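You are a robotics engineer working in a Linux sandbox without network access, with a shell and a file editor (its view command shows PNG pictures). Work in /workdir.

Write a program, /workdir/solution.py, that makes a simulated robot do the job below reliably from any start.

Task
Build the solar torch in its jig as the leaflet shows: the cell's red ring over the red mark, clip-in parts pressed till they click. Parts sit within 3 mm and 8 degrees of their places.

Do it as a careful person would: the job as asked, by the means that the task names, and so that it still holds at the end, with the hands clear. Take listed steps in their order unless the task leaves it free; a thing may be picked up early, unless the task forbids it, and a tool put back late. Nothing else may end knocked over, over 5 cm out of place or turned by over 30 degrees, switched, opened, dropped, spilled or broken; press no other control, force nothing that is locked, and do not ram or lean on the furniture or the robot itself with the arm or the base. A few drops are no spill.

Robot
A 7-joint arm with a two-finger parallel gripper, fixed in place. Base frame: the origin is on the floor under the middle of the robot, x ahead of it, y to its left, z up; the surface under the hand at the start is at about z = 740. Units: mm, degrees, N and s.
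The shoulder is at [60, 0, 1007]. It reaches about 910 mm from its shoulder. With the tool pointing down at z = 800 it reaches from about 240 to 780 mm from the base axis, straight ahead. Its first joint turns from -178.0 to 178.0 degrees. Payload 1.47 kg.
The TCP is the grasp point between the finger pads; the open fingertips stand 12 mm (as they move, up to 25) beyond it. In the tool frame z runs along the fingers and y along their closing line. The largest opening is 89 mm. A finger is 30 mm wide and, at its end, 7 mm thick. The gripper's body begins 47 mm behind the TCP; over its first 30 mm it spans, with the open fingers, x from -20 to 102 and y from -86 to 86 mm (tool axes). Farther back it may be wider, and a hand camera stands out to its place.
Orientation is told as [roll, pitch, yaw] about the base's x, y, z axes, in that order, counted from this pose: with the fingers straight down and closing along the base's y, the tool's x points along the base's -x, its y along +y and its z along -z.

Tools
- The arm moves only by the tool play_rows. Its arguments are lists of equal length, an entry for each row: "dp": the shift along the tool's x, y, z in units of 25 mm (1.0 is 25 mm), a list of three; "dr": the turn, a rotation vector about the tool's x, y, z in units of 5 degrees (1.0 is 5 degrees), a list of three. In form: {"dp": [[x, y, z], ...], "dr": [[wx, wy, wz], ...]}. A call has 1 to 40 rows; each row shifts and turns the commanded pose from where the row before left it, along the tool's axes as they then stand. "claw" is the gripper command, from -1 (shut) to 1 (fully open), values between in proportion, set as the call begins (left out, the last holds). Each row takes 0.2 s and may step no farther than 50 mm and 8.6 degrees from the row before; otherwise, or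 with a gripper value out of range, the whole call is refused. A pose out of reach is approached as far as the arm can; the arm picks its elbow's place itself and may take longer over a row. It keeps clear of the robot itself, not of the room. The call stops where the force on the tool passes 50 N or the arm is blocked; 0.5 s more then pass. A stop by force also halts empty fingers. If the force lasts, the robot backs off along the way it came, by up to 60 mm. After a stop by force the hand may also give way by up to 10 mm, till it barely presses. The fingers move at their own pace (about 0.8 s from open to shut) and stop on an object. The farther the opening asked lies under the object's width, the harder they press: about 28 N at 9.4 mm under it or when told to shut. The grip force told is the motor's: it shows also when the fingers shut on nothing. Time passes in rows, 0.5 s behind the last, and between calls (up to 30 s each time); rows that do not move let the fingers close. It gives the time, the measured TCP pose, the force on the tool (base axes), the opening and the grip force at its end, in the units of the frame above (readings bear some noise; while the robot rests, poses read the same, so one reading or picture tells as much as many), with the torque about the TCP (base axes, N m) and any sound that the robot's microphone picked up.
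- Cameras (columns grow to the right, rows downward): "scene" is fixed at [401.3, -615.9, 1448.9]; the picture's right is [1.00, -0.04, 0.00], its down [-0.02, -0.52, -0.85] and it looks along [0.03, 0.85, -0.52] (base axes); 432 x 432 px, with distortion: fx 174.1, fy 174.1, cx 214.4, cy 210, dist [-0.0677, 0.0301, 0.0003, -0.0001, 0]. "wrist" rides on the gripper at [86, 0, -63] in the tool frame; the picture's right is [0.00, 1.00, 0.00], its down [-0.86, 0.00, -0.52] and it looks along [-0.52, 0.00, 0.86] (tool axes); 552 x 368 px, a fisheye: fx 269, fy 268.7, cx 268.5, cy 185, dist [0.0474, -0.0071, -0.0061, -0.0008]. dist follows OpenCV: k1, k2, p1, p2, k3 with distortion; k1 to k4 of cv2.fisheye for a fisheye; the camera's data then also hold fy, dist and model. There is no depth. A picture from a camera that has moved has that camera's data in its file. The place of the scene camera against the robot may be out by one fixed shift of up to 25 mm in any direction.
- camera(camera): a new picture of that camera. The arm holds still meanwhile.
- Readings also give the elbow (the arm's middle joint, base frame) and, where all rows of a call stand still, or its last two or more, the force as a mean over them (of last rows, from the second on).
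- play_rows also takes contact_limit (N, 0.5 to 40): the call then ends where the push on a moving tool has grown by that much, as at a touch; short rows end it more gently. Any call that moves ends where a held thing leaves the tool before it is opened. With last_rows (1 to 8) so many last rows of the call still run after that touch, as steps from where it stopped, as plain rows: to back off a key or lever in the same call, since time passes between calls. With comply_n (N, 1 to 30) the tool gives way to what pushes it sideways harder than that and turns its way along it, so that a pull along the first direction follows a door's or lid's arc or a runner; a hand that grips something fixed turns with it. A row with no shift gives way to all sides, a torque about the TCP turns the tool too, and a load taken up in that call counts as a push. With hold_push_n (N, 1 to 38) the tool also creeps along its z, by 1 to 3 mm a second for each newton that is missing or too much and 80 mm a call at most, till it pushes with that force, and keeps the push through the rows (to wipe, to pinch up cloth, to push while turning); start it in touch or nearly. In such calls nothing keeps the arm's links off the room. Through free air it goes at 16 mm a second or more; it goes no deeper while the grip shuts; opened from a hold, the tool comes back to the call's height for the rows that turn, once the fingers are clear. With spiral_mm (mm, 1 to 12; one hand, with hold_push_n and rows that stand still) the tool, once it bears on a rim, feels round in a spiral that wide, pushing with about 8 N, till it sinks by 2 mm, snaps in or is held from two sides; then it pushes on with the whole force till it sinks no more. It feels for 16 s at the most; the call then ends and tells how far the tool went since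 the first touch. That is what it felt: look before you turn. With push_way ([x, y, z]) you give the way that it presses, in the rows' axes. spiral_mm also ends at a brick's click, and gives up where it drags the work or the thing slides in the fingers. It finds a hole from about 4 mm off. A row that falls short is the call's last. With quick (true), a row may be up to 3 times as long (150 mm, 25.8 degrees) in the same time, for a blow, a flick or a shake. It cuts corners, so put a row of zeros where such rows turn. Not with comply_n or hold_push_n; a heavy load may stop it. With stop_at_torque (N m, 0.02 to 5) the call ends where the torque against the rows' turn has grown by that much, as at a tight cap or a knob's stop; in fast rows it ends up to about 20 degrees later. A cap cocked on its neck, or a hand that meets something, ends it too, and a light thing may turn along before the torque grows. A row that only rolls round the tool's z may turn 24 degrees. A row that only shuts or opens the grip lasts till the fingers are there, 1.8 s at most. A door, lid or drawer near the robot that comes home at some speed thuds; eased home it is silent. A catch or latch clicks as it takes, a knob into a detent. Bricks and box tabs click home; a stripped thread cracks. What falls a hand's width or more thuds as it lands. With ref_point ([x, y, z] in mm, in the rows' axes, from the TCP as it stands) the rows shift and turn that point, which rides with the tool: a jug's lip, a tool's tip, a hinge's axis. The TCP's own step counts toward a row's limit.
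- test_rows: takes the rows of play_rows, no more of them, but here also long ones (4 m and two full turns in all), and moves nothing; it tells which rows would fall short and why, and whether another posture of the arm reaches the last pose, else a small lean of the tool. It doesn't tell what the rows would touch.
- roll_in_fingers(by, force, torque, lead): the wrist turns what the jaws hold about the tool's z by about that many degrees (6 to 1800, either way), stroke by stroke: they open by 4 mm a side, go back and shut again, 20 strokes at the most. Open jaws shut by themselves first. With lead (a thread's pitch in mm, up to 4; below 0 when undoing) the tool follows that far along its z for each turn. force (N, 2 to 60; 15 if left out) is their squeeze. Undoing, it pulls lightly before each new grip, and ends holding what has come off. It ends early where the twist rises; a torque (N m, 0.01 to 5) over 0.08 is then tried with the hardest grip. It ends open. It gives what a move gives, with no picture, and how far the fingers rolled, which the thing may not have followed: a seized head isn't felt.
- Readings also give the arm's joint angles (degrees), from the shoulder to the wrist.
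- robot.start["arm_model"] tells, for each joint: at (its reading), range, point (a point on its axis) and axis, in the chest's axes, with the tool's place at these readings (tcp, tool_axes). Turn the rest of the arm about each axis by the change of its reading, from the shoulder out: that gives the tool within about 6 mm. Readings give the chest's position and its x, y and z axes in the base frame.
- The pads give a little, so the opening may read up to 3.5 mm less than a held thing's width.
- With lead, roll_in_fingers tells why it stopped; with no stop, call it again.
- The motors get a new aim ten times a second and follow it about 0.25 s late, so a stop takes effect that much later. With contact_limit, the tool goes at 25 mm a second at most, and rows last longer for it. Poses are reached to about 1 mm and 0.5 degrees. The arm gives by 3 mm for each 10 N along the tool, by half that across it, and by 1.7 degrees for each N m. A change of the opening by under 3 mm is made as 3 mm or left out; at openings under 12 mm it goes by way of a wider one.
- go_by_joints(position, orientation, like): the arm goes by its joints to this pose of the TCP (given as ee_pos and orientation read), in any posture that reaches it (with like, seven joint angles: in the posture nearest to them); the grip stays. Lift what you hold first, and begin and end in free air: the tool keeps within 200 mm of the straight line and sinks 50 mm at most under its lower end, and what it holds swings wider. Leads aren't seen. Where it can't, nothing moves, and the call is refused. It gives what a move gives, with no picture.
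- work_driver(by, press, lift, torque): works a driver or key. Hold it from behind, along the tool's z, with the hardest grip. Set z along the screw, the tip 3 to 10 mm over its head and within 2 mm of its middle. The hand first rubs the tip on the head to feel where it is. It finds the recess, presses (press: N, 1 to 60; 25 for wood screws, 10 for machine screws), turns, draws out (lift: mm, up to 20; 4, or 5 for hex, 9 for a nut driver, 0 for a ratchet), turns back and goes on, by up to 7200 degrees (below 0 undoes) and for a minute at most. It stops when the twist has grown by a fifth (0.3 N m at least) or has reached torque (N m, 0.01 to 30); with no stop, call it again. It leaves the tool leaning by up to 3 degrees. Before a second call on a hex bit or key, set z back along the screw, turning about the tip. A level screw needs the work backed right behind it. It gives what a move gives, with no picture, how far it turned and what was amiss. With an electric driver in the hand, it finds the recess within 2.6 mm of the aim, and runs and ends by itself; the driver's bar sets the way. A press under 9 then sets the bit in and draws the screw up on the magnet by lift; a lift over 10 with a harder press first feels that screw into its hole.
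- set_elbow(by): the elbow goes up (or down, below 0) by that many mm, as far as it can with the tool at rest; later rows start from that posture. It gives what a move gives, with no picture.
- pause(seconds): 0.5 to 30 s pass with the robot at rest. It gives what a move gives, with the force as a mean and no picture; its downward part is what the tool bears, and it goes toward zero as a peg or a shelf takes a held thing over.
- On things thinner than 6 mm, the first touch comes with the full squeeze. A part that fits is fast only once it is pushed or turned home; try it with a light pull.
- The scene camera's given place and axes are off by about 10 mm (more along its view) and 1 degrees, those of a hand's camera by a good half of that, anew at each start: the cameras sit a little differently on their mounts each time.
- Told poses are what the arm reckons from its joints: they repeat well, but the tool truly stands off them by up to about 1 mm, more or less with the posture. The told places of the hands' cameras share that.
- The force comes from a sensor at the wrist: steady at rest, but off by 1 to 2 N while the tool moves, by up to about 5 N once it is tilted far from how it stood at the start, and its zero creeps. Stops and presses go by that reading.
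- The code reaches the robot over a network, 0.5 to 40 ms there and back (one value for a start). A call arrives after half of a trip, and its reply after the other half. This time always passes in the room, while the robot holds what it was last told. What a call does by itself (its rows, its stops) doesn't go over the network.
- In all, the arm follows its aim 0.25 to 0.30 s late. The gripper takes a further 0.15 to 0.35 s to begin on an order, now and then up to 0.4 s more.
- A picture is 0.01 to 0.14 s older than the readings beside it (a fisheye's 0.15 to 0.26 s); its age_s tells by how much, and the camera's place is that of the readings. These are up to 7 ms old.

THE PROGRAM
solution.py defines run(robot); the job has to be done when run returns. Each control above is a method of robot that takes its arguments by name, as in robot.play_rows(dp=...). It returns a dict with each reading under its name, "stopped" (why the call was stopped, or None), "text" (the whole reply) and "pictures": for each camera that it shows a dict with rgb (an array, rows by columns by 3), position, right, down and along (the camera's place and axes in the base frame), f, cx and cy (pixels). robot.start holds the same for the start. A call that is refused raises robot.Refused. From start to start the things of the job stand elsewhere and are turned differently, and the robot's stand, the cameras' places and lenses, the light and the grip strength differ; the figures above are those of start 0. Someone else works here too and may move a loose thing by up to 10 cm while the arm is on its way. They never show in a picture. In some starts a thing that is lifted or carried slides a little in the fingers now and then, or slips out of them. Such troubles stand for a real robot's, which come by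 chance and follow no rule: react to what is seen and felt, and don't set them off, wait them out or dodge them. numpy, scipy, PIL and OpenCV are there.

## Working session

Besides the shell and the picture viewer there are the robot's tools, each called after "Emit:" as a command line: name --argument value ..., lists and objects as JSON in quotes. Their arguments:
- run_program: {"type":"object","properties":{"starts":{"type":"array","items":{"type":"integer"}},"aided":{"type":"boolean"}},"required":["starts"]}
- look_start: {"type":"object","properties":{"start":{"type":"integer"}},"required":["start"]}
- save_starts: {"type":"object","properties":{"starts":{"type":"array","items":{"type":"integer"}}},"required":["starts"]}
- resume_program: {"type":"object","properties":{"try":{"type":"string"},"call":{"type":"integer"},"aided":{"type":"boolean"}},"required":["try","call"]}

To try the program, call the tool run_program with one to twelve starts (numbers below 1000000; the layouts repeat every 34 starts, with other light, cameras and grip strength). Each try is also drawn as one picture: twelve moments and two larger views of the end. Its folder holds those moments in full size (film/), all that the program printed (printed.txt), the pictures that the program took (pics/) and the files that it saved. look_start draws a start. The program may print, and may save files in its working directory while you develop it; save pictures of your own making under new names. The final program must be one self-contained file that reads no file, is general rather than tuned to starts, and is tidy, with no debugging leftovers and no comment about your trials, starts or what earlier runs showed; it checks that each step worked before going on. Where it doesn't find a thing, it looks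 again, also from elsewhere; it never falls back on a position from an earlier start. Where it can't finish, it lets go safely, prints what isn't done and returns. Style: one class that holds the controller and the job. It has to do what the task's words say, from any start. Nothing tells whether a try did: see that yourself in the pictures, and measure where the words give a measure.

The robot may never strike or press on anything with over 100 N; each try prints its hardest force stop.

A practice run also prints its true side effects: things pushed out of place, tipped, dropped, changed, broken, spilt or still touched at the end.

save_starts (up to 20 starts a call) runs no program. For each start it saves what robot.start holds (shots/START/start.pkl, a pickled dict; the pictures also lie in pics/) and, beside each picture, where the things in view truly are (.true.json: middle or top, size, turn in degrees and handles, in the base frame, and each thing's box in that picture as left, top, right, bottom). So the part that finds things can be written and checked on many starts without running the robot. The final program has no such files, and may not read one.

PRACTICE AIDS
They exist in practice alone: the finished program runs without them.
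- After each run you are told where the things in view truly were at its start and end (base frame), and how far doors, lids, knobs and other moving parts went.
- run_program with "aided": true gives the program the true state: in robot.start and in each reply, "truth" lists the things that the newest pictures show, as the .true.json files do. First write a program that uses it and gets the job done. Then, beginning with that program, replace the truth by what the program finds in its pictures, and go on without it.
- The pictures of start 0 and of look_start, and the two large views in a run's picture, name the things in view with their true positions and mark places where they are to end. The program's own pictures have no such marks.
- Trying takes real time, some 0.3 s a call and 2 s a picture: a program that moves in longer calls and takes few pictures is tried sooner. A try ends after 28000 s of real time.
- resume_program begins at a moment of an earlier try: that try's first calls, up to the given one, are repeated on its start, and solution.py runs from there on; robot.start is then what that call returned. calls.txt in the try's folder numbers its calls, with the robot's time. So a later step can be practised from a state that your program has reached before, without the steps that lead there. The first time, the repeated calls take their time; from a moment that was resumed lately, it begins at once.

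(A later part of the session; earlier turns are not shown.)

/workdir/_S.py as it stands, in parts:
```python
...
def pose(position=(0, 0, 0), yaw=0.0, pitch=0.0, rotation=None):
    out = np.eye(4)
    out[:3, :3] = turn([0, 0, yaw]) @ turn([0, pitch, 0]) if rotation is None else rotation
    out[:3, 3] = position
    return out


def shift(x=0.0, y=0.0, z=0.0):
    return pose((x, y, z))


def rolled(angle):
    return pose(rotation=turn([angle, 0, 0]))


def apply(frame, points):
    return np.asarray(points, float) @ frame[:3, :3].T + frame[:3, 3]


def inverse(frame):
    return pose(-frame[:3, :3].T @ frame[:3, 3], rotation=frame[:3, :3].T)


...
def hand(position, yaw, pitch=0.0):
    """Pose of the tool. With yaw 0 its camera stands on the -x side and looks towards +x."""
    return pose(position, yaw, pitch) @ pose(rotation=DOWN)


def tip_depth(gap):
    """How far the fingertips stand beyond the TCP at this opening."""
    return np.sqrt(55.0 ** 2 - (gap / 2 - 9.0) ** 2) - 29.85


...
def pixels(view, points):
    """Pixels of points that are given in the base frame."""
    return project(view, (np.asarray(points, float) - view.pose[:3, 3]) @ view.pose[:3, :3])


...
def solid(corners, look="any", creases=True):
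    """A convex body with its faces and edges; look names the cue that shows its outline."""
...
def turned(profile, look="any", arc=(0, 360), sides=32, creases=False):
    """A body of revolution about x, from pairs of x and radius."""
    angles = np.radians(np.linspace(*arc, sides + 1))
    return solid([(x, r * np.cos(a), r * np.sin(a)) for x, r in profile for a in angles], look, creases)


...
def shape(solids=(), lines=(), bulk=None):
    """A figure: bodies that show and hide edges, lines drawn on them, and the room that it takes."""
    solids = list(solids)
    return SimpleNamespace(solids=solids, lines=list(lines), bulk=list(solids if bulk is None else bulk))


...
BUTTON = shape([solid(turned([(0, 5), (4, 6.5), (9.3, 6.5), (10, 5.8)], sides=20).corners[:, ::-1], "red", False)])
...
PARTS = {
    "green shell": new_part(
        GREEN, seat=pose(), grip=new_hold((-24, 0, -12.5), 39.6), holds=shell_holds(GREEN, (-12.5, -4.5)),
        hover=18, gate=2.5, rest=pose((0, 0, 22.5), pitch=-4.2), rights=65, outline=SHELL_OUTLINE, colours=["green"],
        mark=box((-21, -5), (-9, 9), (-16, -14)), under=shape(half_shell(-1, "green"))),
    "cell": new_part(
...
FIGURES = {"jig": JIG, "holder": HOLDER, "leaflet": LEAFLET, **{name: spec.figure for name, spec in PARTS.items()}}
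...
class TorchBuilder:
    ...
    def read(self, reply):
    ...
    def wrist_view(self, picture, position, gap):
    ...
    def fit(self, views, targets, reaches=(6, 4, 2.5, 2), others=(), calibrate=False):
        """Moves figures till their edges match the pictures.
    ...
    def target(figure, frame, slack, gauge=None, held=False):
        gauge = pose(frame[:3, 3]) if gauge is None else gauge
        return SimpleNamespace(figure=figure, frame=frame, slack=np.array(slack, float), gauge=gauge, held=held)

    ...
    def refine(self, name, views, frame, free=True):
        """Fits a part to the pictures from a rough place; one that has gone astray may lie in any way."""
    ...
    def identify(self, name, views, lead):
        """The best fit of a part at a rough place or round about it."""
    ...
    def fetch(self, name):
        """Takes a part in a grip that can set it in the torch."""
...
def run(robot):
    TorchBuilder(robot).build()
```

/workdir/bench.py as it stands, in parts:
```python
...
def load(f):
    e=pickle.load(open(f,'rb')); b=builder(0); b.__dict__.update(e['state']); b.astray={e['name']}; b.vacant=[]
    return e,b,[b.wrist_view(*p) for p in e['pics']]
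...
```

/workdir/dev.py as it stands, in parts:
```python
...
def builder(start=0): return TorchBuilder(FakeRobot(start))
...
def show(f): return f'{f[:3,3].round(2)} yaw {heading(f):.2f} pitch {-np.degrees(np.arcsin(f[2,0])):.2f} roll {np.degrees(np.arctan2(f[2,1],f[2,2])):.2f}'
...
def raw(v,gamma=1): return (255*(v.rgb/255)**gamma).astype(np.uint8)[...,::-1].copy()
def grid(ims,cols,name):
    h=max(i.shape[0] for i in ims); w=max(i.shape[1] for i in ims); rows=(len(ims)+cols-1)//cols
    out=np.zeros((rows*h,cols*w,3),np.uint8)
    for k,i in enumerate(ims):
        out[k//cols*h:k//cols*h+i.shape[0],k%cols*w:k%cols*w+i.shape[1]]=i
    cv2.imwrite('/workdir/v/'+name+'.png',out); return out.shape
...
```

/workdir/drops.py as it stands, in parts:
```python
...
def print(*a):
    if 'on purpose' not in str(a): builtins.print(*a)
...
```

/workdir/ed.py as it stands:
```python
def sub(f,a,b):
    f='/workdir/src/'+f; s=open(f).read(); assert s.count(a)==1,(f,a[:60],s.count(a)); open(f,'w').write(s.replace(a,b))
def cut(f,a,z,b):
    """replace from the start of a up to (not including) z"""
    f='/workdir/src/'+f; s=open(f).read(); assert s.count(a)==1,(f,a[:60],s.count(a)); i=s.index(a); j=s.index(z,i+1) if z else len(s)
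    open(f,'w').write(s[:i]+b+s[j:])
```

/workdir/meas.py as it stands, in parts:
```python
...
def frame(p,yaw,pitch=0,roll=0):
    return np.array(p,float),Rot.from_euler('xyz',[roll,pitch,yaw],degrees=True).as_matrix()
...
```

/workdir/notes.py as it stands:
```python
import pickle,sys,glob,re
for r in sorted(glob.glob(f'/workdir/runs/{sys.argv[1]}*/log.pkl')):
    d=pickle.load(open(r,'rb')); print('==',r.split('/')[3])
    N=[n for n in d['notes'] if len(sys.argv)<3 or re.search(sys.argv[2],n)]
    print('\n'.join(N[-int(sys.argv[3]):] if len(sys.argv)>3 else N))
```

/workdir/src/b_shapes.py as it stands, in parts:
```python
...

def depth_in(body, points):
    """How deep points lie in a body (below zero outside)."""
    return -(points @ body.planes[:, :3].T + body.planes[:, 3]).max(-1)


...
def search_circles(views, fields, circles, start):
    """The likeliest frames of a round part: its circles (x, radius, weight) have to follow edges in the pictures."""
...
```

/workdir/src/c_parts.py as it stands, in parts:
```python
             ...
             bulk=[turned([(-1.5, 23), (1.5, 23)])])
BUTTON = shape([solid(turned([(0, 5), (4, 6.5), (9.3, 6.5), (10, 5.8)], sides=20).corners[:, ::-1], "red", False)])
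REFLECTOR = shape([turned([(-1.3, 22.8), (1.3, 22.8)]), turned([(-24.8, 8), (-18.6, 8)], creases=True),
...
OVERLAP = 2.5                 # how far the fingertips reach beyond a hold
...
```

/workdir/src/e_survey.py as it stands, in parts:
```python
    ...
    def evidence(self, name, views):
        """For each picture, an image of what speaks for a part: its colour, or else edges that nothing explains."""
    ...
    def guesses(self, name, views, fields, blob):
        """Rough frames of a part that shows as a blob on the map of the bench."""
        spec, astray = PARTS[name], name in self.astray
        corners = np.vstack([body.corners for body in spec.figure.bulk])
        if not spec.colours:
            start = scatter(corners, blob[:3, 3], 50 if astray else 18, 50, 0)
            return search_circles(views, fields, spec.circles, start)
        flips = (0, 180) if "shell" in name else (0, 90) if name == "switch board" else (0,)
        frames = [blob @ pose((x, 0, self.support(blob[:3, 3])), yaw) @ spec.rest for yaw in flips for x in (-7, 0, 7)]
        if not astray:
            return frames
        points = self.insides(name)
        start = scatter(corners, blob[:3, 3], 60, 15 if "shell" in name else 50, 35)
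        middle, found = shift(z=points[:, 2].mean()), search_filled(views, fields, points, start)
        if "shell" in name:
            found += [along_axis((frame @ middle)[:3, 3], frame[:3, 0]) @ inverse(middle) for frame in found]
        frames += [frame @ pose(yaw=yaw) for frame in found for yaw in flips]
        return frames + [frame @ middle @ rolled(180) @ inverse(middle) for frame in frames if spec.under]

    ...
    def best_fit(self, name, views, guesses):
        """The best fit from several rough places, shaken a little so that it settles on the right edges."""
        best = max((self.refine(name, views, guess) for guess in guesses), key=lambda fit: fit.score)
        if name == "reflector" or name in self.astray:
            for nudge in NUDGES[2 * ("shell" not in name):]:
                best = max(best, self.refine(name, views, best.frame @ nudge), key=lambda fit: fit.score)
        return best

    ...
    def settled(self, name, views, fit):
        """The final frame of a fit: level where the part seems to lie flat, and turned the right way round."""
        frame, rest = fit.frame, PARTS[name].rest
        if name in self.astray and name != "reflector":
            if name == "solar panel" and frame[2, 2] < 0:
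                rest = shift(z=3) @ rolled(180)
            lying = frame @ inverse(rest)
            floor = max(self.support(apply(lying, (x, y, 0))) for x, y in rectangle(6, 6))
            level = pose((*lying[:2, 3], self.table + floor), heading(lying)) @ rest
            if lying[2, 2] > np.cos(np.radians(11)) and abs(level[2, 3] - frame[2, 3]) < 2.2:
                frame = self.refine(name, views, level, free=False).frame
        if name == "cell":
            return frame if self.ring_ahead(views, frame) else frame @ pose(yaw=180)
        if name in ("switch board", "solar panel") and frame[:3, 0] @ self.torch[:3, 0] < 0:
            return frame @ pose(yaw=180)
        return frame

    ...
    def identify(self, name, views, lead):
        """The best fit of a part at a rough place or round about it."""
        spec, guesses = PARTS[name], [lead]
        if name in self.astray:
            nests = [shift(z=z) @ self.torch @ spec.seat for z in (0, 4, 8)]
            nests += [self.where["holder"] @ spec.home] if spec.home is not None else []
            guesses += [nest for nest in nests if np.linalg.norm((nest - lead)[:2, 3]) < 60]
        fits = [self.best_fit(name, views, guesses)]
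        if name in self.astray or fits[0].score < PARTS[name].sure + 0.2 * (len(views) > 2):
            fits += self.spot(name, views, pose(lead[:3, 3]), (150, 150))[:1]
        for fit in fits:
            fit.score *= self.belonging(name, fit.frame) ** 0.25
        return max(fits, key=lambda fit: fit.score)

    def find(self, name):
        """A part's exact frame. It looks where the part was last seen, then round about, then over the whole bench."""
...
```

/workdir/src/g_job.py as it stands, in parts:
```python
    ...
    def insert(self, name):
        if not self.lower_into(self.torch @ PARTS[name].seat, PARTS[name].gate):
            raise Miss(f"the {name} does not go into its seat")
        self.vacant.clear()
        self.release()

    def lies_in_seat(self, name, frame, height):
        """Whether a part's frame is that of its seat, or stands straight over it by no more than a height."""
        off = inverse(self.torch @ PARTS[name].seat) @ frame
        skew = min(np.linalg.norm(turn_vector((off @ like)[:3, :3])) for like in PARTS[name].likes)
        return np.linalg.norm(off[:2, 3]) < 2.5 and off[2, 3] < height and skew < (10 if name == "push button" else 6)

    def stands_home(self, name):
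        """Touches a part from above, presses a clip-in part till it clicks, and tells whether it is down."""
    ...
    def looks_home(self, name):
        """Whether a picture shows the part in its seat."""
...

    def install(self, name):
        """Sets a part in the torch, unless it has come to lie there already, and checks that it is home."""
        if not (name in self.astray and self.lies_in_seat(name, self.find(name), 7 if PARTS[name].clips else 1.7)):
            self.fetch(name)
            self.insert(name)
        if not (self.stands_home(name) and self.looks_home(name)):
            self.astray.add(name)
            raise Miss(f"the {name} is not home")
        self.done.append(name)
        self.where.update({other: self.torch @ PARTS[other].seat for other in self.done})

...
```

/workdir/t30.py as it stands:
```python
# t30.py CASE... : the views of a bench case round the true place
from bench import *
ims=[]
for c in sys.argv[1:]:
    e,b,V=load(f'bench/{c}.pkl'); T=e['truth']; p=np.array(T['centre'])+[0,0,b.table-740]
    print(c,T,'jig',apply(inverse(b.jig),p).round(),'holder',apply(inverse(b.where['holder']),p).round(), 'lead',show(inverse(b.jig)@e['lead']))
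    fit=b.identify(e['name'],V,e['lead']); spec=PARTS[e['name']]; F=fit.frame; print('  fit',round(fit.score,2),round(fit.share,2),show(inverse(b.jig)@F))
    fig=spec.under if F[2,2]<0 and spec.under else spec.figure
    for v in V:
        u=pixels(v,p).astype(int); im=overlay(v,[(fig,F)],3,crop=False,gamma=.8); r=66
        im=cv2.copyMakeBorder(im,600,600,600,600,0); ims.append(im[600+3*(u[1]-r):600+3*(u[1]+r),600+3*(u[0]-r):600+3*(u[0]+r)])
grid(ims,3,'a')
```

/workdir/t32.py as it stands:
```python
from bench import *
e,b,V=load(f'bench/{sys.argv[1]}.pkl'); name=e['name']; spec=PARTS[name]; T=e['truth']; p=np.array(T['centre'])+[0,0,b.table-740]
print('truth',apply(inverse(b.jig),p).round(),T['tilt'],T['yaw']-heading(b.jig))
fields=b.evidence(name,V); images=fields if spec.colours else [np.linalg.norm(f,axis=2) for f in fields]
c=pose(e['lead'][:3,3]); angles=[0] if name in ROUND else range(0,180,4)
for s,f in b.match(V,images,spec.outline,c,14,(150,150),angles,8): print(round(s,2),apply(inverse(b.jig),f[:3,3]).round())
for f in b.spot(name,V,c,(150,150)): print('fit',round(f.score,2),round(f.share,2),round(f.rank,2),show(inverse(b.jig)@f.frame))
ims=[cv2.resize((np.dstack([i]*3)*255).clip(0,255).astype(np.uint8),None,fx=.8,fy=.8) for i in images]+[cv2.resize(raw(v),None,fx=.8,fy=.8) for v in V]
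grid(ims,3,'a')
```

View /workdir/v/a.png

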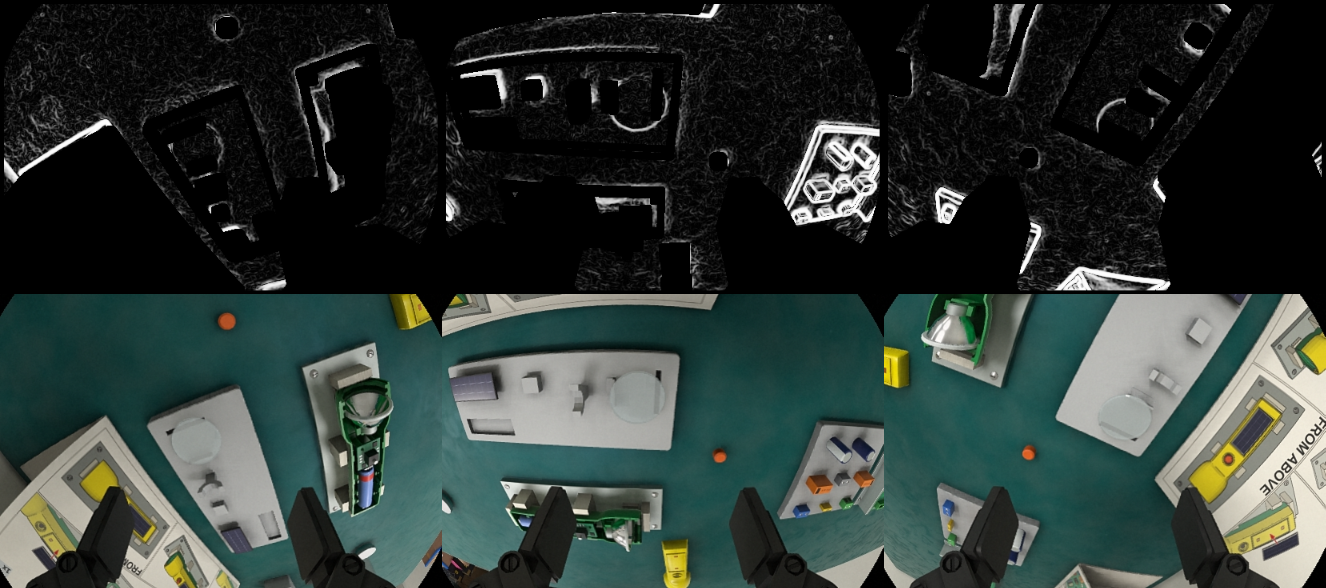

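```bash
cd /workdir && cat > /tmp/e1.py <<'EOF'
from ed import *
sub('e_survey.py','''        fits = [self.best_fit(name, views, guesses)]
''','''        if name in self.astray and name == "lens":          # lying on the holder, it is too faint for a blob
            spots = apply(self.where["holder"], list(product(range(-120, 120, 3), range(-45, 45, 3), [16])))
            start = spots, np.array([spec.rest[:3, :3]] * len(spots))
            guesses += search_circles(views, self.evidence(name, views), spec.circles, start)[:3]
        fits = [self.best_fit(name, views, guesses)]
''')
EOF
PYTHONPATH=. python3 /tmp/e1.py; time python3 bench.py lens -v | grep -v ' none ' | grep -E '176|182|lens \{'
```

```text
lens_055_170_462 ok s0.68 e0.1 tilt 5/176 at [116 142  26] far 2
lens_055_176_336 ok s0.82 e0.6 tilt 80/99 at [ 85 150  19] far 25
lens_055_176_397 ASTRAY s0.27 e153.2 tilt 53/90 at [-61 173  28] far 9
lens_055_176_409 led s0.65 e0.9 tilt 88/90 at [ 91 156  16] far 81
lens_055_176_486 ASTRAY s0.32 e82.0 tilt 20/90 at [132 229  38] far 7
lens_055_176_492 led s0.73 e1.1 tilt 90/90 at [ 91 162  16] far 86
lens_055_176_498 misled s0.41 e152.8 tilt 83/90 at [-62 178  20] far 116
lens_055_176_516 led s0.79 e2.3 tilt 90/90 at [ 92 162  16] far 194
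lens_055_176_534 led s0.68 e0.7 tilt 90/90 at [ 90 162  16] far 81
lens_055_176_650 ok s0.99 e0.8 tilt 89/90 at [   0 -113    2] far 0
lens_055_176_732 ok s0.76 e0.9 tilt 5/30 at [102 154  26] far 2
lens_055_176_774 ok s0.80 e0.9 tilt 2/38 at [75  1 44] far 1
lens_055_176_780 misled s0.40 e104.0 tilt 25/38 at [-21  40  32] far 182
lens_055_182_464 ok s0.64 e1.0 tilt 90/90 at [ 75 106  15] far 25
lens_055_182_571 ok s0.76 e2.1 tilt 3/83 at [102 153  24] far 3
lens {'ok': 23, 'none': 18, 'misled': 4, 'led': 12, 'ASTRAY': 2} ok scores [0.63 0.64 0.66 0.77] 5.4s
real	2m41.360s
user	5m3.846s
sys	0m14.520s
```

```bash
cd /workdir && cat > t33.py <<'EOF'
from bench import *
for c in sys.argv[1:]:
    e,b,V=load(f'bench/{c}.pkl'); name=e['name']; spec=PARTS[name]; T=e['truth']; p=np.array(T['centre'])+[0,0,b.table-740]
    H=inverse(b.where['holder']); print('truth',apply(H,p).round(),T['tilt'])
    spots = apply(b.where["holder"], list(product(range(-120, 120, 3), range(-45, 45, 3), [16])))
    for g in search_circles(V, b.evidence(name, V), spec.circles, (spots, np.array([spec.rest[:3, :3]] * len(spots)))):
        f=b.refine(name,V,g); print(show(H@g),'->',round(f.score,2),(H@f.frame)[:3,3].round())
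    f=b.refine(name,V,e['lead']); print('lead',show(H@e['lead']),round(f.score,2),show(H@f.frame))
EOF
python3 t33.py lens_055_176_397 lens_055_176_486
```

```text
truth [94. 15. 16.] 90
[-60.57  21.99  21.97] yaw 149.41 pitch 66.29 roll 0.00 -> 0.21 [-61.  22.  21.]
[-60.04  21.67  22.66] yaw 164.17 pitch 70.57 roll 0.00 -> 0.24 [-61.  22.  23.]
[-61.26  22.5   20.6 ] yaw 142.71 pitch 65.23 roll 0.00 -> 0.1 [-61.  22.  19.]
[-58.93  21.99  24.08] yaw 170.99 pitch 60.50 roll 0.00 -> 0.2 [-59.  22.  23.]
[-61.    26.85  22.45] yaw 124.19 pitch 58.28 roll 0.00 -> 0.18 [-61.  27.  23.]
[-58.49  22.53  24.41] yaw 173.25 pitch 60.51 roll 0.00 -> 0.2 [-60.  22.  23.]
[-61.9   23.    18.68] yaw 131.54 pitch 63.71 roll 0.00 -> 0.06 [-61.  22.  17.]
[-61.18  22.55  18.78] yaw 123.35 pitch 72.67 roll 0.00 -> 0.22 [-62.  22.  18.]
lead [88.41  7.9  15.8 ] yaw -50.28 pitch -70.90 roll 0.00 0.17 [89.87  9.69 14.9 ] yaw -51.10 pitch -71.39 roll 0.00
truth [92. 20. 16.] 90
[-61.62  22.28  22.24] yaw 159.44 pitch 65.79 roll 0.00 -> 0.25 [-61.  22.  22.]
[-62.12  22.16  21.89] yaw 158.81 pitch 66.35 roll 0.00 -> 0.22 [-62.  22.  21.]
[-60.98  21.76  22.16] yaw 159.19 pitch 62.43 roll 0.00 -> 0.22 [-61.  21.  21.]
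[-64.71  20.5   18.44] yaw 156.06 pitch 66.49 roll 0.00 -> 0.15 [-65.  21.  18.]
[-64.77  21.07  18.21] yaw 158.88 pitch 65.85 roll 0.00 -> 0.13 [-65.  21.  18.]
[-57.5   23.05  23.67] yaw 147.12 pitch 71.03 roll 0.00 -> 0.19 [-59.  25.  24.]
[-59.72  22.34  22.19] yaw 164.59 pitch 68.43 roll 0.00 -> 0.2 [-60.  22.  21.]
[-62.11  20.89  18.83] yaw 160.66 pitch 73.28 roll 0.00 -> 0.26 [-63.  21.  19.]
lead [93.37 13.33 14.9 ] yaw -127.08 pitch -83.20 roll 0.00 0.22 [93.26 17.02 18.28] yaw -126.74 pitch -81.11 roll 0.00
```

```bash
cd /workdir && sed -i 's/list(product(range(-120, 120, 3), range(-45, 45, 3), \[16\]))/list(product(range(30, 120, 2), range(-45, 45, 2), [16]))/' src/e_survey.py && sed -i 's/# lying on the holder, it is too faint for a blob/# on the holder, by its slot, it is too faint for a blob/' src/e_survey.py && time python3 bench.py lens,reflector,push
```

```text
push_055_173_1150 WRONG s0.94 e2.5 tilt 103/180 at [  61 -112    8] far 1
push_055_173_1179 WRONG s0.95 e1.2 tilt 13/180 at [ 32 -53   6] far 1
push_055_173_1260 WRONG s0.98 e0.8 tilt 5/180 at [14  0 61] far 1
push_055_179_903 WRONG s0.96 e1.5 tilt 12/180 at [-222  106    5] far 0
lens {'ok': 25, 'none': 18, 'misled': 3, 'led': 13} ok scores [0.63 0.63 0.64 0.77] 5.5s
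reflector {'led': 16, 'ok': 31, 'none': 1} ok scores [0.61 0.68 0.7  0.85] 7.2s
push button {'led': 11, 'ok': 15, 'none': 2, 'WRONG': 4} ok scores [0.93 0.94 0.95 0.96] 2.2s
real	6m14.995s
user	11m38.980s
sys	0m35.926s
```

```bash
cd /workdir && cat > t34.py <<'EOF'
from bench import *
ims=[]
for f in sorted(glob.glob('bench/push*')):
    e,b,V=load(f); T=e['truth']
    if not T or e['far']>25: continue
    p=np.array(T['centre'])+[0,0,b.table-740]
    for v in V[:3]:
        u=pixels(v,p).astype(int); r=16
        im=cv2.resize(cv2.copyMakeBorder(raw(v,.8),200,200,200,200,0)[200+u[1]-r:200+u[1]+r,200+u[0]-r:200+u[0]+r],(130,130),interpolation=cv2.INTER_CUBIC)
        cv2.putText(im,f"{f[15:-4]} {T['tilt']}",(2,12),0,.4,(255,255,255),1,cv2.LINE_AA); ims.append(im)
grid(ims[:63],9,'a')
EOF
python3 t34.py
```

```text
(no output)
```

View /workdir/v/a.png

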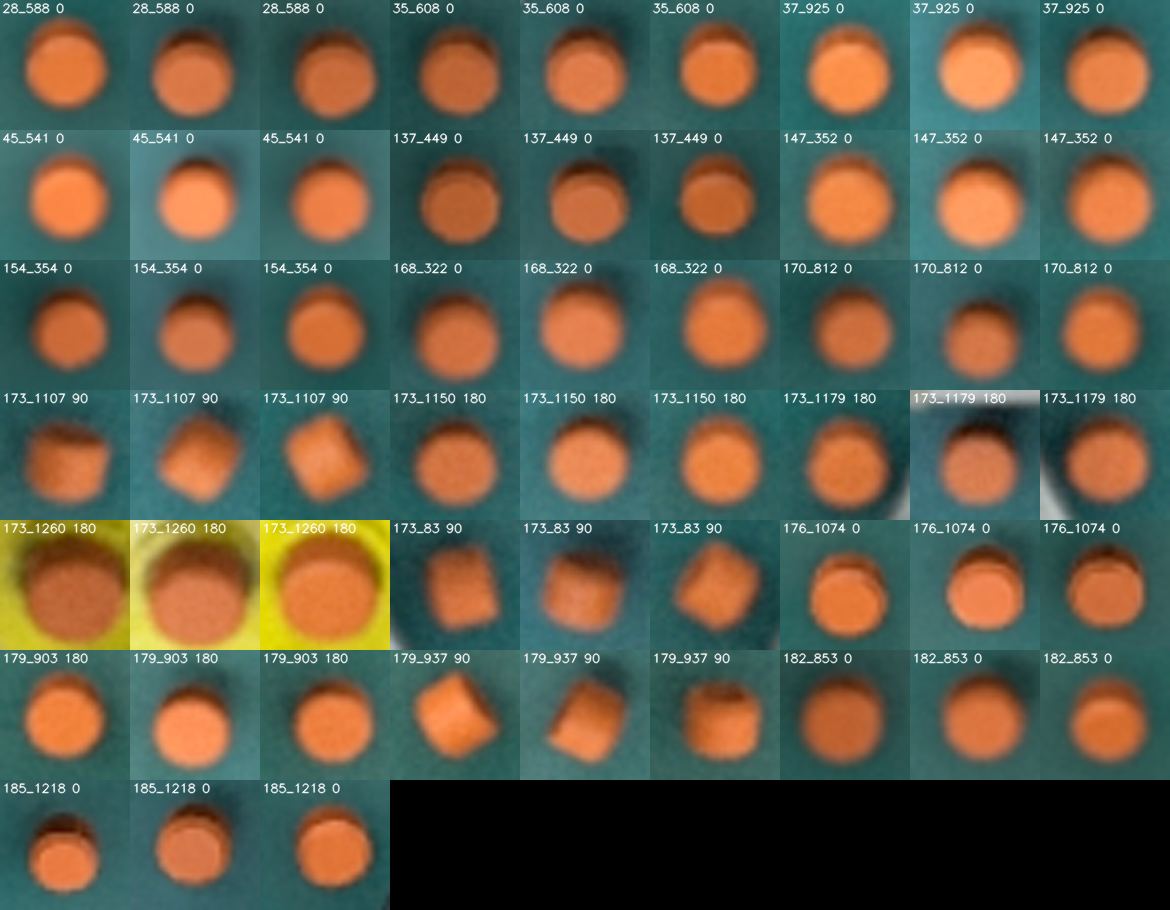

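```bash
cd /workdir && cat > t35.py <<'EOF'
from bench import *
import _S
def cyl(p,cre): return shape([solid(turned(p, sides=20).corners[:, ::-1], "red", cre)])
M={'old':BUTTON,'cyl':cyl([(0,6.3),(9,6.3),(10,5.6)],False),'sym':cyl([(0,5.7),(.8,6.4),(9.2,6.4),(10,5.7)],False),'crease':cyl([(0,6.3),(10,6.3)],True)}
def one(f):
    e,b,V=load(f); T=e['truth']
    if not T or e['far']>25: return
    p=np.array(T['centre'])+[0,0,b.table-740]; o=f"{f[11:-4]} {T['tilt']}"
    for k,m in M.items():
        PARTS['push button'].figure=m
        up=max((b.refine('push button',V,pose(p)@pose((0,0,z))@shift(z=-5)) for z in (-1,1)),key=lambda f:f.score)
        sd=max((b.refine('push button',V,pose(p,y,90)@shift(z=-5)) for y in range(0,360,30)),key=lambda f:f.score)
        o+=f" | {k} {up.score:.2f}/{np.degrees(np.arccos(up.frame[2,2])):.0f} {sd.score:.2f}/{np.degrees(np.arccos(sd.frame[2,2])):.0f}"
    return o
for r in Pool(2).map(one,sorted(glob.glob('bench/push*')),1):
    if r: print(r)
EOF
python3 t35.py
```

```text
033_28_588 0 | old 0.91/1 0.87/92 | cyl 1.00/1 0.83/89 | sym 1.00/0 0.84/91 | crease 0.92/0 0.72/91
037_35_608 0 | old 0.94/0 0.89/89 | cyl 1.00/0 0.83/89 | sym 1.00/0 0.85/91 | crease 0.93/1 0.73/91
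037_37_925 0 | old 0.90/0 0.88/92 | cyl 0.99/1 0.82/89 | sym 1.00/1 0.85/88 | crease 0.88/0 0.72/90
037_45_541 0 | old 0.99/0 0.90/90 | cyl 0.94/0 0.85/92 | sym 0.96/0 0.88/92 | crease 0.87/1 0.73/89
051_137_449 0 | old 0.97/1 0.88/91 | cyl 1.00/0 0.87/89 | sym 1.00/0 0.87/91 | crease 0.94/1 0.76/89
051_147_352 0 | old 0.91/0 0.86/89 | cyl 0.91/1 0.81/90 | sym 0.95/0 0.84/91 | crease 0.83/0 0.70/88
052_154_354 0 | old 0.98/1 0.93/89 | cyl 0.97/1 0.88/90 | sym 0.97/1 0.91/90 | crease 0.89/1 0.74/88
054_168_322 0 | old 0.92/1 0.90/89 | cyl 0.99/1 0.81/89 | sym 1.00/1 0.87/91 | crease 0.89/0 0.73/91
055_170_812 0 | old 0.91/0 0.89/89 | cyl 0.94/0 0.86/90 | sym 0.96/0 0.87/90 | crease 0.88/1 0.74/90
055_173_1107 90 | old 0.92/0 0.97/91 | cyl 0.86/1 0.98/90 | sym 0.86/1 0.99/90 | crease 0.73/1 0.82/90
055_173_1150 180 | old 0.91/0 0.85/90 | cyl 0.93/1 0.88/90 | sym 0.94/1 0.87/90 | crease 0.81/0 0.74/90
055_173_1179 180 | old 0.84/0 0.82/90 | cyl 0.91/1 0.83/90 | sym 0.94/1 0.83/90 | crease 0.89/1 0.74/91
055_173_1260 180 | old 0.96/1 0.85/91 | cyl 0.93/1 0.78/91 | sym 0.94/1 0.83/89 | crease 0.89/1 0.67/89
055_173_83 90 | old 0.90/1 0.96/90 | cyl 0.86/4 0.95/90 | sym 0.87/3 0.97/90 | crease 0.75/5 0.85/90
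055_176_1074 0 | old 0.93/1 0.88/89 | cyl 1.00/0 0.85/91 | sym 1.00/0 0.87/91 | crease 0.98/1 0.74/90
055_179_903 180 | old 0.90/0 0.88/89 | cyl 0.94/1 0.85/90 | sym 0.94/1 0.84/90 | crease 0.88/0 0.75/90
055_179_937 90 | old 0.90/1 0.97/91 | cyl 0.85/2 0.97/90 | sym 0.86/2 0.98/91 | crease 0.77/1 0.84/89
055_182_853 0 | old 0.93/1 0.89/89 | cyl 0.96/0 0.85/91 | sym 0.98/0 0.85/89 | crease 0.86/0 0.75/90
055_185_1218 0 | old 0.97/1 0.88/90 | cyl 1.00/0 0.86/90 | sym 1.00/1 0.85/91 | crease 0.98/1 0.80/90
```

```bash
cd /workdir && cat > /tmp/e1.py <<'EOF'
from ed import *
sub('c_parts.py','''BUTTON = shape([solid(turned([(0, 5), (4, 6.5), (9.3, 6.5), (10, 5.8)], sides=20).corners[:, ::-1], "red", False)])''',
'''BUTTON = shape([solid(turned([(0, 5.7), (0.8, 6.4), (9.2, 6.4), (10, 5.7)], sides=20).corners[:, ::-1], "red", False)])''')
EOF
PYTHONPATH=. python3 /tmp/e1.py; cat > t36.py <<'EOF'
from dev import *
from multiprocessing import Pool
name='push button'
OLD=shape([solid(turned([(0, 5), (4, 6.5), (9.3, 6.5), (10, 5.8)], sides=20).corners[:, ::-1], "red", False)])
def one(run):
    d=pickle.load(open(run+'/log.pkl','rb')); b=builder(0)
    if 'solar panel' not in d['marks']: return None
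    n,st=d['marks']['solar panel']; b.__dict__.update(st)
    L=[l for l in d['log'] if l['n']>n]; W=lambda l:b.wrist_view(l['pic'],l['pos'],l['gap'])
    V=[l for l in L if 'view_of' in l['tag']][:2]; o=run[5:]
    T=[t for t in V[0]['truth'] if 'button' in t['name']]
    if not T: return
    p=np.array(T[0]['centre'])+[0,0,b.table-745]
    for m in (OLD,BUTTON):
        PARTS[name].figure=m
        f=b.identify(name,[W(l) for l in V],b.where[name])
        l2=[l for l in L if 'pick' in l['tag']][0]; g=b.refine(name,[W(l2)],f.frame)
        h=[l for l in L if 'check_held' in l['tag']]
        o+=f" | {f.score:.2f} {apply(inverse(b.jig),f.frame[:3,3])-apply(inverse(b.jig),p)} z{f.frame[2,3]-b.table:.1f} last {g.score:.2f}"
        if h:
            v=W(h[0]); v.rgb=24*np.sqrt(v.rgb); held=inverse(hand((0,0,6+tip_depth(13)-OVERLAP),180)); pivot=shift(z=tip_depth(v.gap)-4)
            fs=[b.fit([v],[b.target(m,shift(z=dz)@held,(1,.5,2.5,.3,.3,.3),pivot,True)]) for dz in (0,3,6)]
            k=max(fs,key=lambda f:f.score-.02*abs((f.frame-held)[2,3])); o+=f" held {(k.frame-held)[2,3]:.1f} {k.score:.2f}"
    return o
for r in Pool(2,maxtasksperchild=2).map(one,[r for p in ('054','052') for r in sorted(glob.glob(f'runs/{p}*'))],1): print(r)
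EOF
python3 t36.py
```

```text
multiprocessing.pool.RemoteTraceback: 
"""
Traceback (most recent call last):
  File "/workdir/t36.py", line 16, in one
    f=b.identify(name,[W(l) for l in V],b.where[name])
                                        ~~~~~~~^^^^^^
KeyError: 'push button'
"""

The above exception was the direct cause of the following exception:

Traceback (most recent call last):
  File "/workdir/t36.py", line 25, in <module>
    for r in Pool(2,maxtasksperchild=2).map(one,[r for p in ('054','052') for r in sorted(glob.glob(f'runs/{p}*'))],1): print(r)
             ~~~~~~~~~~~~~~~~~~~~~~~~~~~~~~^^^^^^^^^^^^^^^^^^^^^^^^^^^^^^^^^^^^^^^^^^^^^^^^^^^^^^^^^^^^^^^^^^^^^^^^^^^
KeyError: 'push button'
```

```bash
cd /workdir && sed -i "s/    if not T: return/    if not T or name not in b.where: return run/" t36.py && python3 t36.py
```

```text
054_start145 | 0.96 [ 0.07  0.25 -0.25] z-0.2 last 0.00 held -0.0 0.80 | 1.00 [0.1  0.24 0.33] z0.3 last 0.00 held -0.6 0.55
054_start158 | 1.00 [ 0.47 -0.48 -0.13] z-0.1 last 0.80 held -0.6 0.70 | 0.96 [ 0.52 -0.48  0.5 ] z0.5 last 1.00 held -0.8 0.80
054_start162 | 0.90 [-0.71 -0.81 -0.6 ] z13.4 last 0.83 held 0.4 0.70 | 0.75 [-0.67 -0.76 -0.31] z13.7 last 0.96 held 0.2 0.70
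054_start163 | 0.94 [-0.49 -0.45 -0.41] z-0.4 last 0.83 held 0.9 0.80 | 1.00 [-0.49 -0.47  0.17] z0.2 last 1.00 held 0.2 0.70
054_start164 | 1.00 [ 0.15843696  0.0718889  -0.03356971] z-0.0 last 0.83 held -0.1 0.65 | 0.95 [0.25111444 0.07274162 0.56017723] z0.6 last 1.00 held -0.2 0.50
054_start165 | 0.98 [-0.72322707  0.24446741 -0.10013553] z-0.1 last 0.77 held -0.4 0.70 | 1.00 [-0.7633381   0.21910375  0.5080007 ] z0.5 last 1.00 held -0.5 0.40
054_start166 | 0.92 [ 1.11283231 -1.12963984 -0.09449499] z-0.1 last 0.80 held -0.2 0.75 | 0.95 [ 1.07143521 -1.13502972  0.35777646] z0.4 last 1.00 held -0.1 0.80
054_start167 | 0.96 [-0.17395226  0.10418677  0.10500238] z0.1 last 0.79 held 0.1 0.85 | 0.98 [-0.25170822  0.11065847  0.73158804] z0.7 last 1.00 held -0.1 0.40
054_start168 | 0.96 [-1.56640747  0.28267916  0.4167964 ] z0.4 last 0.73 held -0.1 0.80 | 0.89 [-1.66185204  0.16651204  1.05697154] z1.1 last 1.00 held -0.2 0.40
054_start169 | 1.00 [0.30981787 0.55696834 0.11618479] z0.1 last 0.77 held -0.8 0.70 | 0.91 [0.41870353 0.52412692 0.53355271] z0.5 last 1.00 held -1.0 0.55
052_start149 | 1.00 [-0.24851434 -0.2128406  -0.79834446] z-0.8 last 0.83 held -0.5 0.65 | 1.00 [-0.24365816 -0.22878858 -0.11879447] z-0.1 last 1.00 held -1.2 0.70
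052_start150 | 0.94 [-0.11298849  0.46483828 -1.22487454] z12.8 last 0.91 held -0.7 0.80 | 0.91 [-0.08840857  0.50181791 -0.51385158] z13.5 last 1.00 held -0.6 0.80
052_start151 | 0.94 [ 0.246003    0.27807792 -0.14005672] z-0.1 last 0.83 held 0.1 0.85 | 1.00 [0.17707392 0.25087975 0.46633972] z0.5 last 1.00 held 0.1 0.40
052_start152 | 1.00 [ 0.26560175 -0.08521822  0.47892164] z0.5 last 0.80 held 0.3 0.80 | 0.93 [ 0.3834976  -0.0269902   1.26897539] z1.3 last 1.00 held 0.1 0.40
runs/052_start153
052_start154 | 0.98 [ 0.10551315 -0.3838819  -0.15289005] z-0.2 last 0.77 held 1.8 0.80 | 0.91 [ 0.199496   -0.39096549  0.27505092] z0.3 last 1.00 held 1.5 0.80
052_start155 | 0.96 [-0.68210232  0.0141396   0.18278826] z0.2 last 0.80 held -0.1 0.80 | 0.93 [-0.58549893 -0.01324464  0.64350924] z0.6 last 1.00 held -0.3 0.70
052_start156 | 0.96 [-0.0631613   1.08112989 -0.19940887] z-0.2 last 0.80 held 0.5 0.65 | 0.96 [-0.06053192  1.06122635  0.37843259] z0.4 last 1.00 held 0.2 0.80
052_start157 | 0.81 [ 0.54803283  0.02473616 -0.66375572] z14.3 last 0.87 held -0.1 0.65 | 0.85 [ 0.52011986  0.01968922 -0.43482642] z14.6 last 0.95 held -0.4 0.70
052_start159 | 1.00 [ 0.10104175 -0.32954268 -0.45827775] z-0.5 last 0.00 | 0.96 [ 0.14954092 -0.34887481  0.16953095] z0.2 last 0.00
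052_start160 | 0.92 [ 0.05915165  0.32203027 -0.58302231] z-0.6 last 0.77 held 0.6 0.75 | 1.00 [ 0.05201897  0.32426909 -0.07837468] z-0.1 last 1.00 held -0.2 0.80
052_start161 | 0.92 [-0.21532584  0.26078038  0.40652605] z0.4 last 0.80 held 1.2 0.75 | 0.96 [-0.23983774  0.18902923  0.85842269] z0.9 last 1.00 held 0.6 0.40
```

```bash
cd /workdir && sed -i 's/(0, 5.7), (0.8, 6.4), (9.2, 6.4), (10, 5.7)/(0, 5.3), (2, 6.45), (9.2, 6.45), (10, 5.7)/' src/c_parts.py && python3 t36.py | sed 's/\[[^]]*\]//g' | cut -c1-120 && sed -i "s/^M=.*/M={'mid':BUTTON}/" t35.py && python3 t35.py | awk '{printf "%s %s %s; ", $2,$5,$6}'; python3 notes.py 052_start153 'button'
```

```text
054_start145 | 0.96  z-0.2 last 0.00 held -0.0 0.80 | 1.00  z0.0 last 0.00 held -0.2 0.80
054_start158 | 1.00  z-0.1 last 0.80 held -0.6 0.70 | 0.98  z0.2 last 1.00 held -0.2 0.80
054_start162 | 0.90  z13.4 last 0.83 held 0.4 0.70 | 0.79  z13.6 last 0.96 held 0.3 0.80
054_start163 | 0.94  z-0.4 last 0.83 held 0.9 0.80 | 1.00  z-0.1 last 1.00 held 0.2 0.80
054_start164 | 1.00  z-0.0 last 0.83 held -0.1 0.65 | 1.00  z0.4 last 1.00 held -0.2 0.80
054_start165 | 0.98  z-0.1 last 0.77 held -0.4 0.70 | 1.00  z0.3 last 1.00 held -0.5 0.55
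054_start166 | 0.92  z-0.1 last 0.80 held -0.2 0.75 | 0.96  z0.2 last 1.00 held 0.2 0.80
054_start167 | 0.96  z0.1 last 0.79 held 0.1 0.85 | 0.98  z0.4 last 1.00 held -0.1 0.80
054_start168 | 0.96  z0.4 last 0.73 held -0.1 0.80 | 0.96  z0.8 last 0.96 held -0.7 0.80
054_start169 | 1.00  z0.1 last 0.77 held -0.8 0.70 | 0.94  z0.3 last 1.00 held -0.3 0.75
052_start149 | 1.00  z-0.8 last 0.83 held -0.5 0.65 | 1.00  z-0.4 last 1.00 held -0.7 0.80
052_start150 | 0.94  z12.8 last 0.91 held -0.7 0.80 | 0.92  z13.2 last 1.00 held -0.4 0.80
052_start151 | 0.94  z-0.1 last 0.83 held 0.1 0.85 | 1.00  z0.2 last 1.00 held -0.6 0.80
052_start152 | 1.00  z0.5 last 0.80 held 0.3 0.80 | 1.00  z1.0 last 1.00 held 0.2 0.80
runs/052_start153
052_start154 | 0.98  z-0.2 last 0.77 held 1.8 0.80 | 0.94  z0.1 last 1.00 held 1.1 0.80
052_start155 | 0.96  z0.2 last 0.80 held -0.1 0.80 | 0.96  z0.5 last 1.00 held -0.2 0.80
052_start156 | 0.96  z-0.2 last 0.80 held 0.5 0.65 | 1.00  z0.1 last 1.00 held 0.4 0.80
052_start157 | 0.81  z14.3 last 0.87 held -0.1 0.65 | 0.85  z14.4 last 0.95 held -0.2 0.80
052_start159 | 1.00  z-0.5 last 0.00 | 0.98  z-0.1 last 0.00
052_start160 | 0.92  z-0.6 last 0.77 held 0.6 0.75 | 1.00  z-0.3 last 0.96 held -0.1 0.80
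052_start161 | 0.92  z0.4 last 0.80 held 1.2 0.75 | 1.00  z0.7 last 1.00 held 0.5 0.80
0 1.00/0 0.88/89; 0 1.00/0 0.89/89; 0 0.99/0 0.88/92; 0 0.97/1 0.91/91; 0 1.00/0 0.88/89; 0 0.97/0 0.85/90; 0 0.98/1 0.93/89; 0 0.99/0 0.88/92; 0 0.95/1 0.91/89; 90 0.90/1 0.99/90; 180 0.95/0 0.89/89; 180 0.91/0 0.86/89; 180 1.00/1 0.87/89; 90 0.91/2 0.99/90; 0 1.00/0 0.89/89; 180 0.95/0 0.87/89; 90 0.89/2 0.98/91; 0 0.95/1 0.88/89; 0 1.00/0 0.86/90; == 052_start153
287 looked push button 0.97 (56.3 185.9 13.7 y94.7 p-0.8 r-2.9)
287 grip push button 2.0 1.3 True 13 25 (0.0 0.0 28.6 y-0.0 p-0.0 r180.0) 0
299 held push button 0.4 0.0 0.75
318 top push button 0.8 -0.1 1
322 seated push button (0.5 -0.5 -0.1 y0.0 p0.0 r0.1) 0.84
```

```bash
cd /workdir && cat > /tmp/e1.py <<'EOF'
from ed import *
sub('b_shapes.py','''def depth_in(body, points):''','''def turned_over(figure):
    """The move that puts a figure's first body upside down in the same room."""
    heights = figure.bulk[0].corners[:, 2]
    return shift(z=heights.min() + heights.max()) @ rolled(180)


def depth_in(body, points):''')
sub('e_survey.py','''        return frames + [frame @ middle @ rolled(180) @ inverse(middle) for frame in frames if spec.under]''',
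'''        return frames + [frame @ turned_over(spec.figure) for frame in frames if spec.under]''')
sub('e_survey.py','''        frame, rest = fit.frame, PARTS[name].rest
        if name in self.astray and name != "reflector":
            if name == "solar panel" and frame[2, 2] < 0:
                rest = shift(z=3) @ rolled(180)
''','''        frame, rest, over = fit.frame, PARTS[name].rest, turned_over(FIGURES[name])
        if name == "push button" and frame[:3, 2] @ self.where.get(name, rest)[:3, 2] < 0:     # its ends look alike
            frame = frame @ over
        if name in self.astray and name != "reflector":
            if name in ("solar panel", "push button") and frame[2, 2] < 0:
                rest = over
''')
sub('g_job.py','''        if not (name in self.astray and self.lies_in_seat(name, self.find(name), 7 if PARTS[name].clips else 1.7)):
            self.fetch(name)
            self.insert(name)
        if not (self.stands_home(name) and self.looks_home(name)):
            self.astray.add(name)
''','''        there = name in self.astray and self.lies_in_seat(name, self.find(name), 7 if PARTS[name].clips else 1.7)
        if not there:
            self.fetch(name)
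            self.insert(name)
        if not (self.stands_home(name) and self.looks_home(name)):
            self.astray.add(name)
            if there and name == "push button" and not self.snaps:      # only one of its ends clips in
                self.where[name] = self.where[name] @ turned_over(BUTTON)
''') if 'def install' in open('src/g_job.py').read() else None
EOF
PYTHONPATH=. python3 /tmp/e1.py; grep -n "def install" src/*.py; python3 bench.py solar
```

```text
src/g_job.py:61:    def install(self, name):
solar_055_173_937 FALSE s0.58 e147.6 tilt 102/180 at [80 58 19] far 146
solar_055_173_951 ASTRAY s0.56 e80.1 tilt 180/180 at [-16  28  10] far 15
solar_055_179_799 LOW s0.47 e0.8 tilt 0/0 at [-84 180   2] far 1
solar_055_182_699 WRONG s0.73 e1.0 tilt 180/0 at [-68 136  16] far 2
solar panel {'led': 12, 'ok': 19, 'none': 7, 'misled': 7, 'FALSE': 1, 'ASTRAY': 1, 'LOW': 1, 'WRONG': 1} ok scores [0.6  0.63 0.63 0.68] 5.8s
```

```bash
cd /workdir && python3 t30.py solar_055_173_951 solar_055_179_799 solar_055_182_699
```

```text
solar_055_173_951 {'name': 'narrow solar panel', 'centre': [241.0, -599.0, 755.0], 'size': [64.0, 26.0, 3.0], 'yaw': 155.0, 'tilt': 180, 'foot_top_z': [754.0, 757.0]} jig [-63.  92.  15.] holder [-76. -17.  15.] lead [-50.1  85.5  16.2] yaw -25.30 pitch 0.50 roll -176.70
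  fit 0.56 0.86 [-15.93  27.16   9.87] yaw -179.80 pitch -0.14 roll 179.47
solar_055_179_799 {'name': 'narrow solar panel', 'centre': [737.0, 161.0, 741.0], 'size': [64.0, 26.0, 3.0], 'yaw': -68.0, 'tilt': 0, 'foot_top_z': [740.0, 743.0]} jig [-83. 180.   1.] holder [-79.  75.   1.] lead [-84.2 181.    2.5] yaw -157.30 pitch -0.30 roll -170.10
  fit 0.47 0.33 [-84.7  180.32  -1.18] yaw -157.76 pitch 1.10 roll 3.32
solar_055_182_699 {'name': 'narrow solar panel', 'centre': [95.0, -642.0, 756.0], 'size': [64.0, 26.0, 3.0], 'yaw': -178.0, 'tilt': 0, 'foot_top_z': [754.0, 757.0]} jig [-68. 135.  16.] holder [-68.  -5.  16.] lead [-68.  135.5  16.9] yaw 2.10 pitch -0.50 roll 178.40
  fit 0.73 0.89 [-68.52 135.58  16.4 ] yaw -178.23 pitch 1.62 roll 178.28
```

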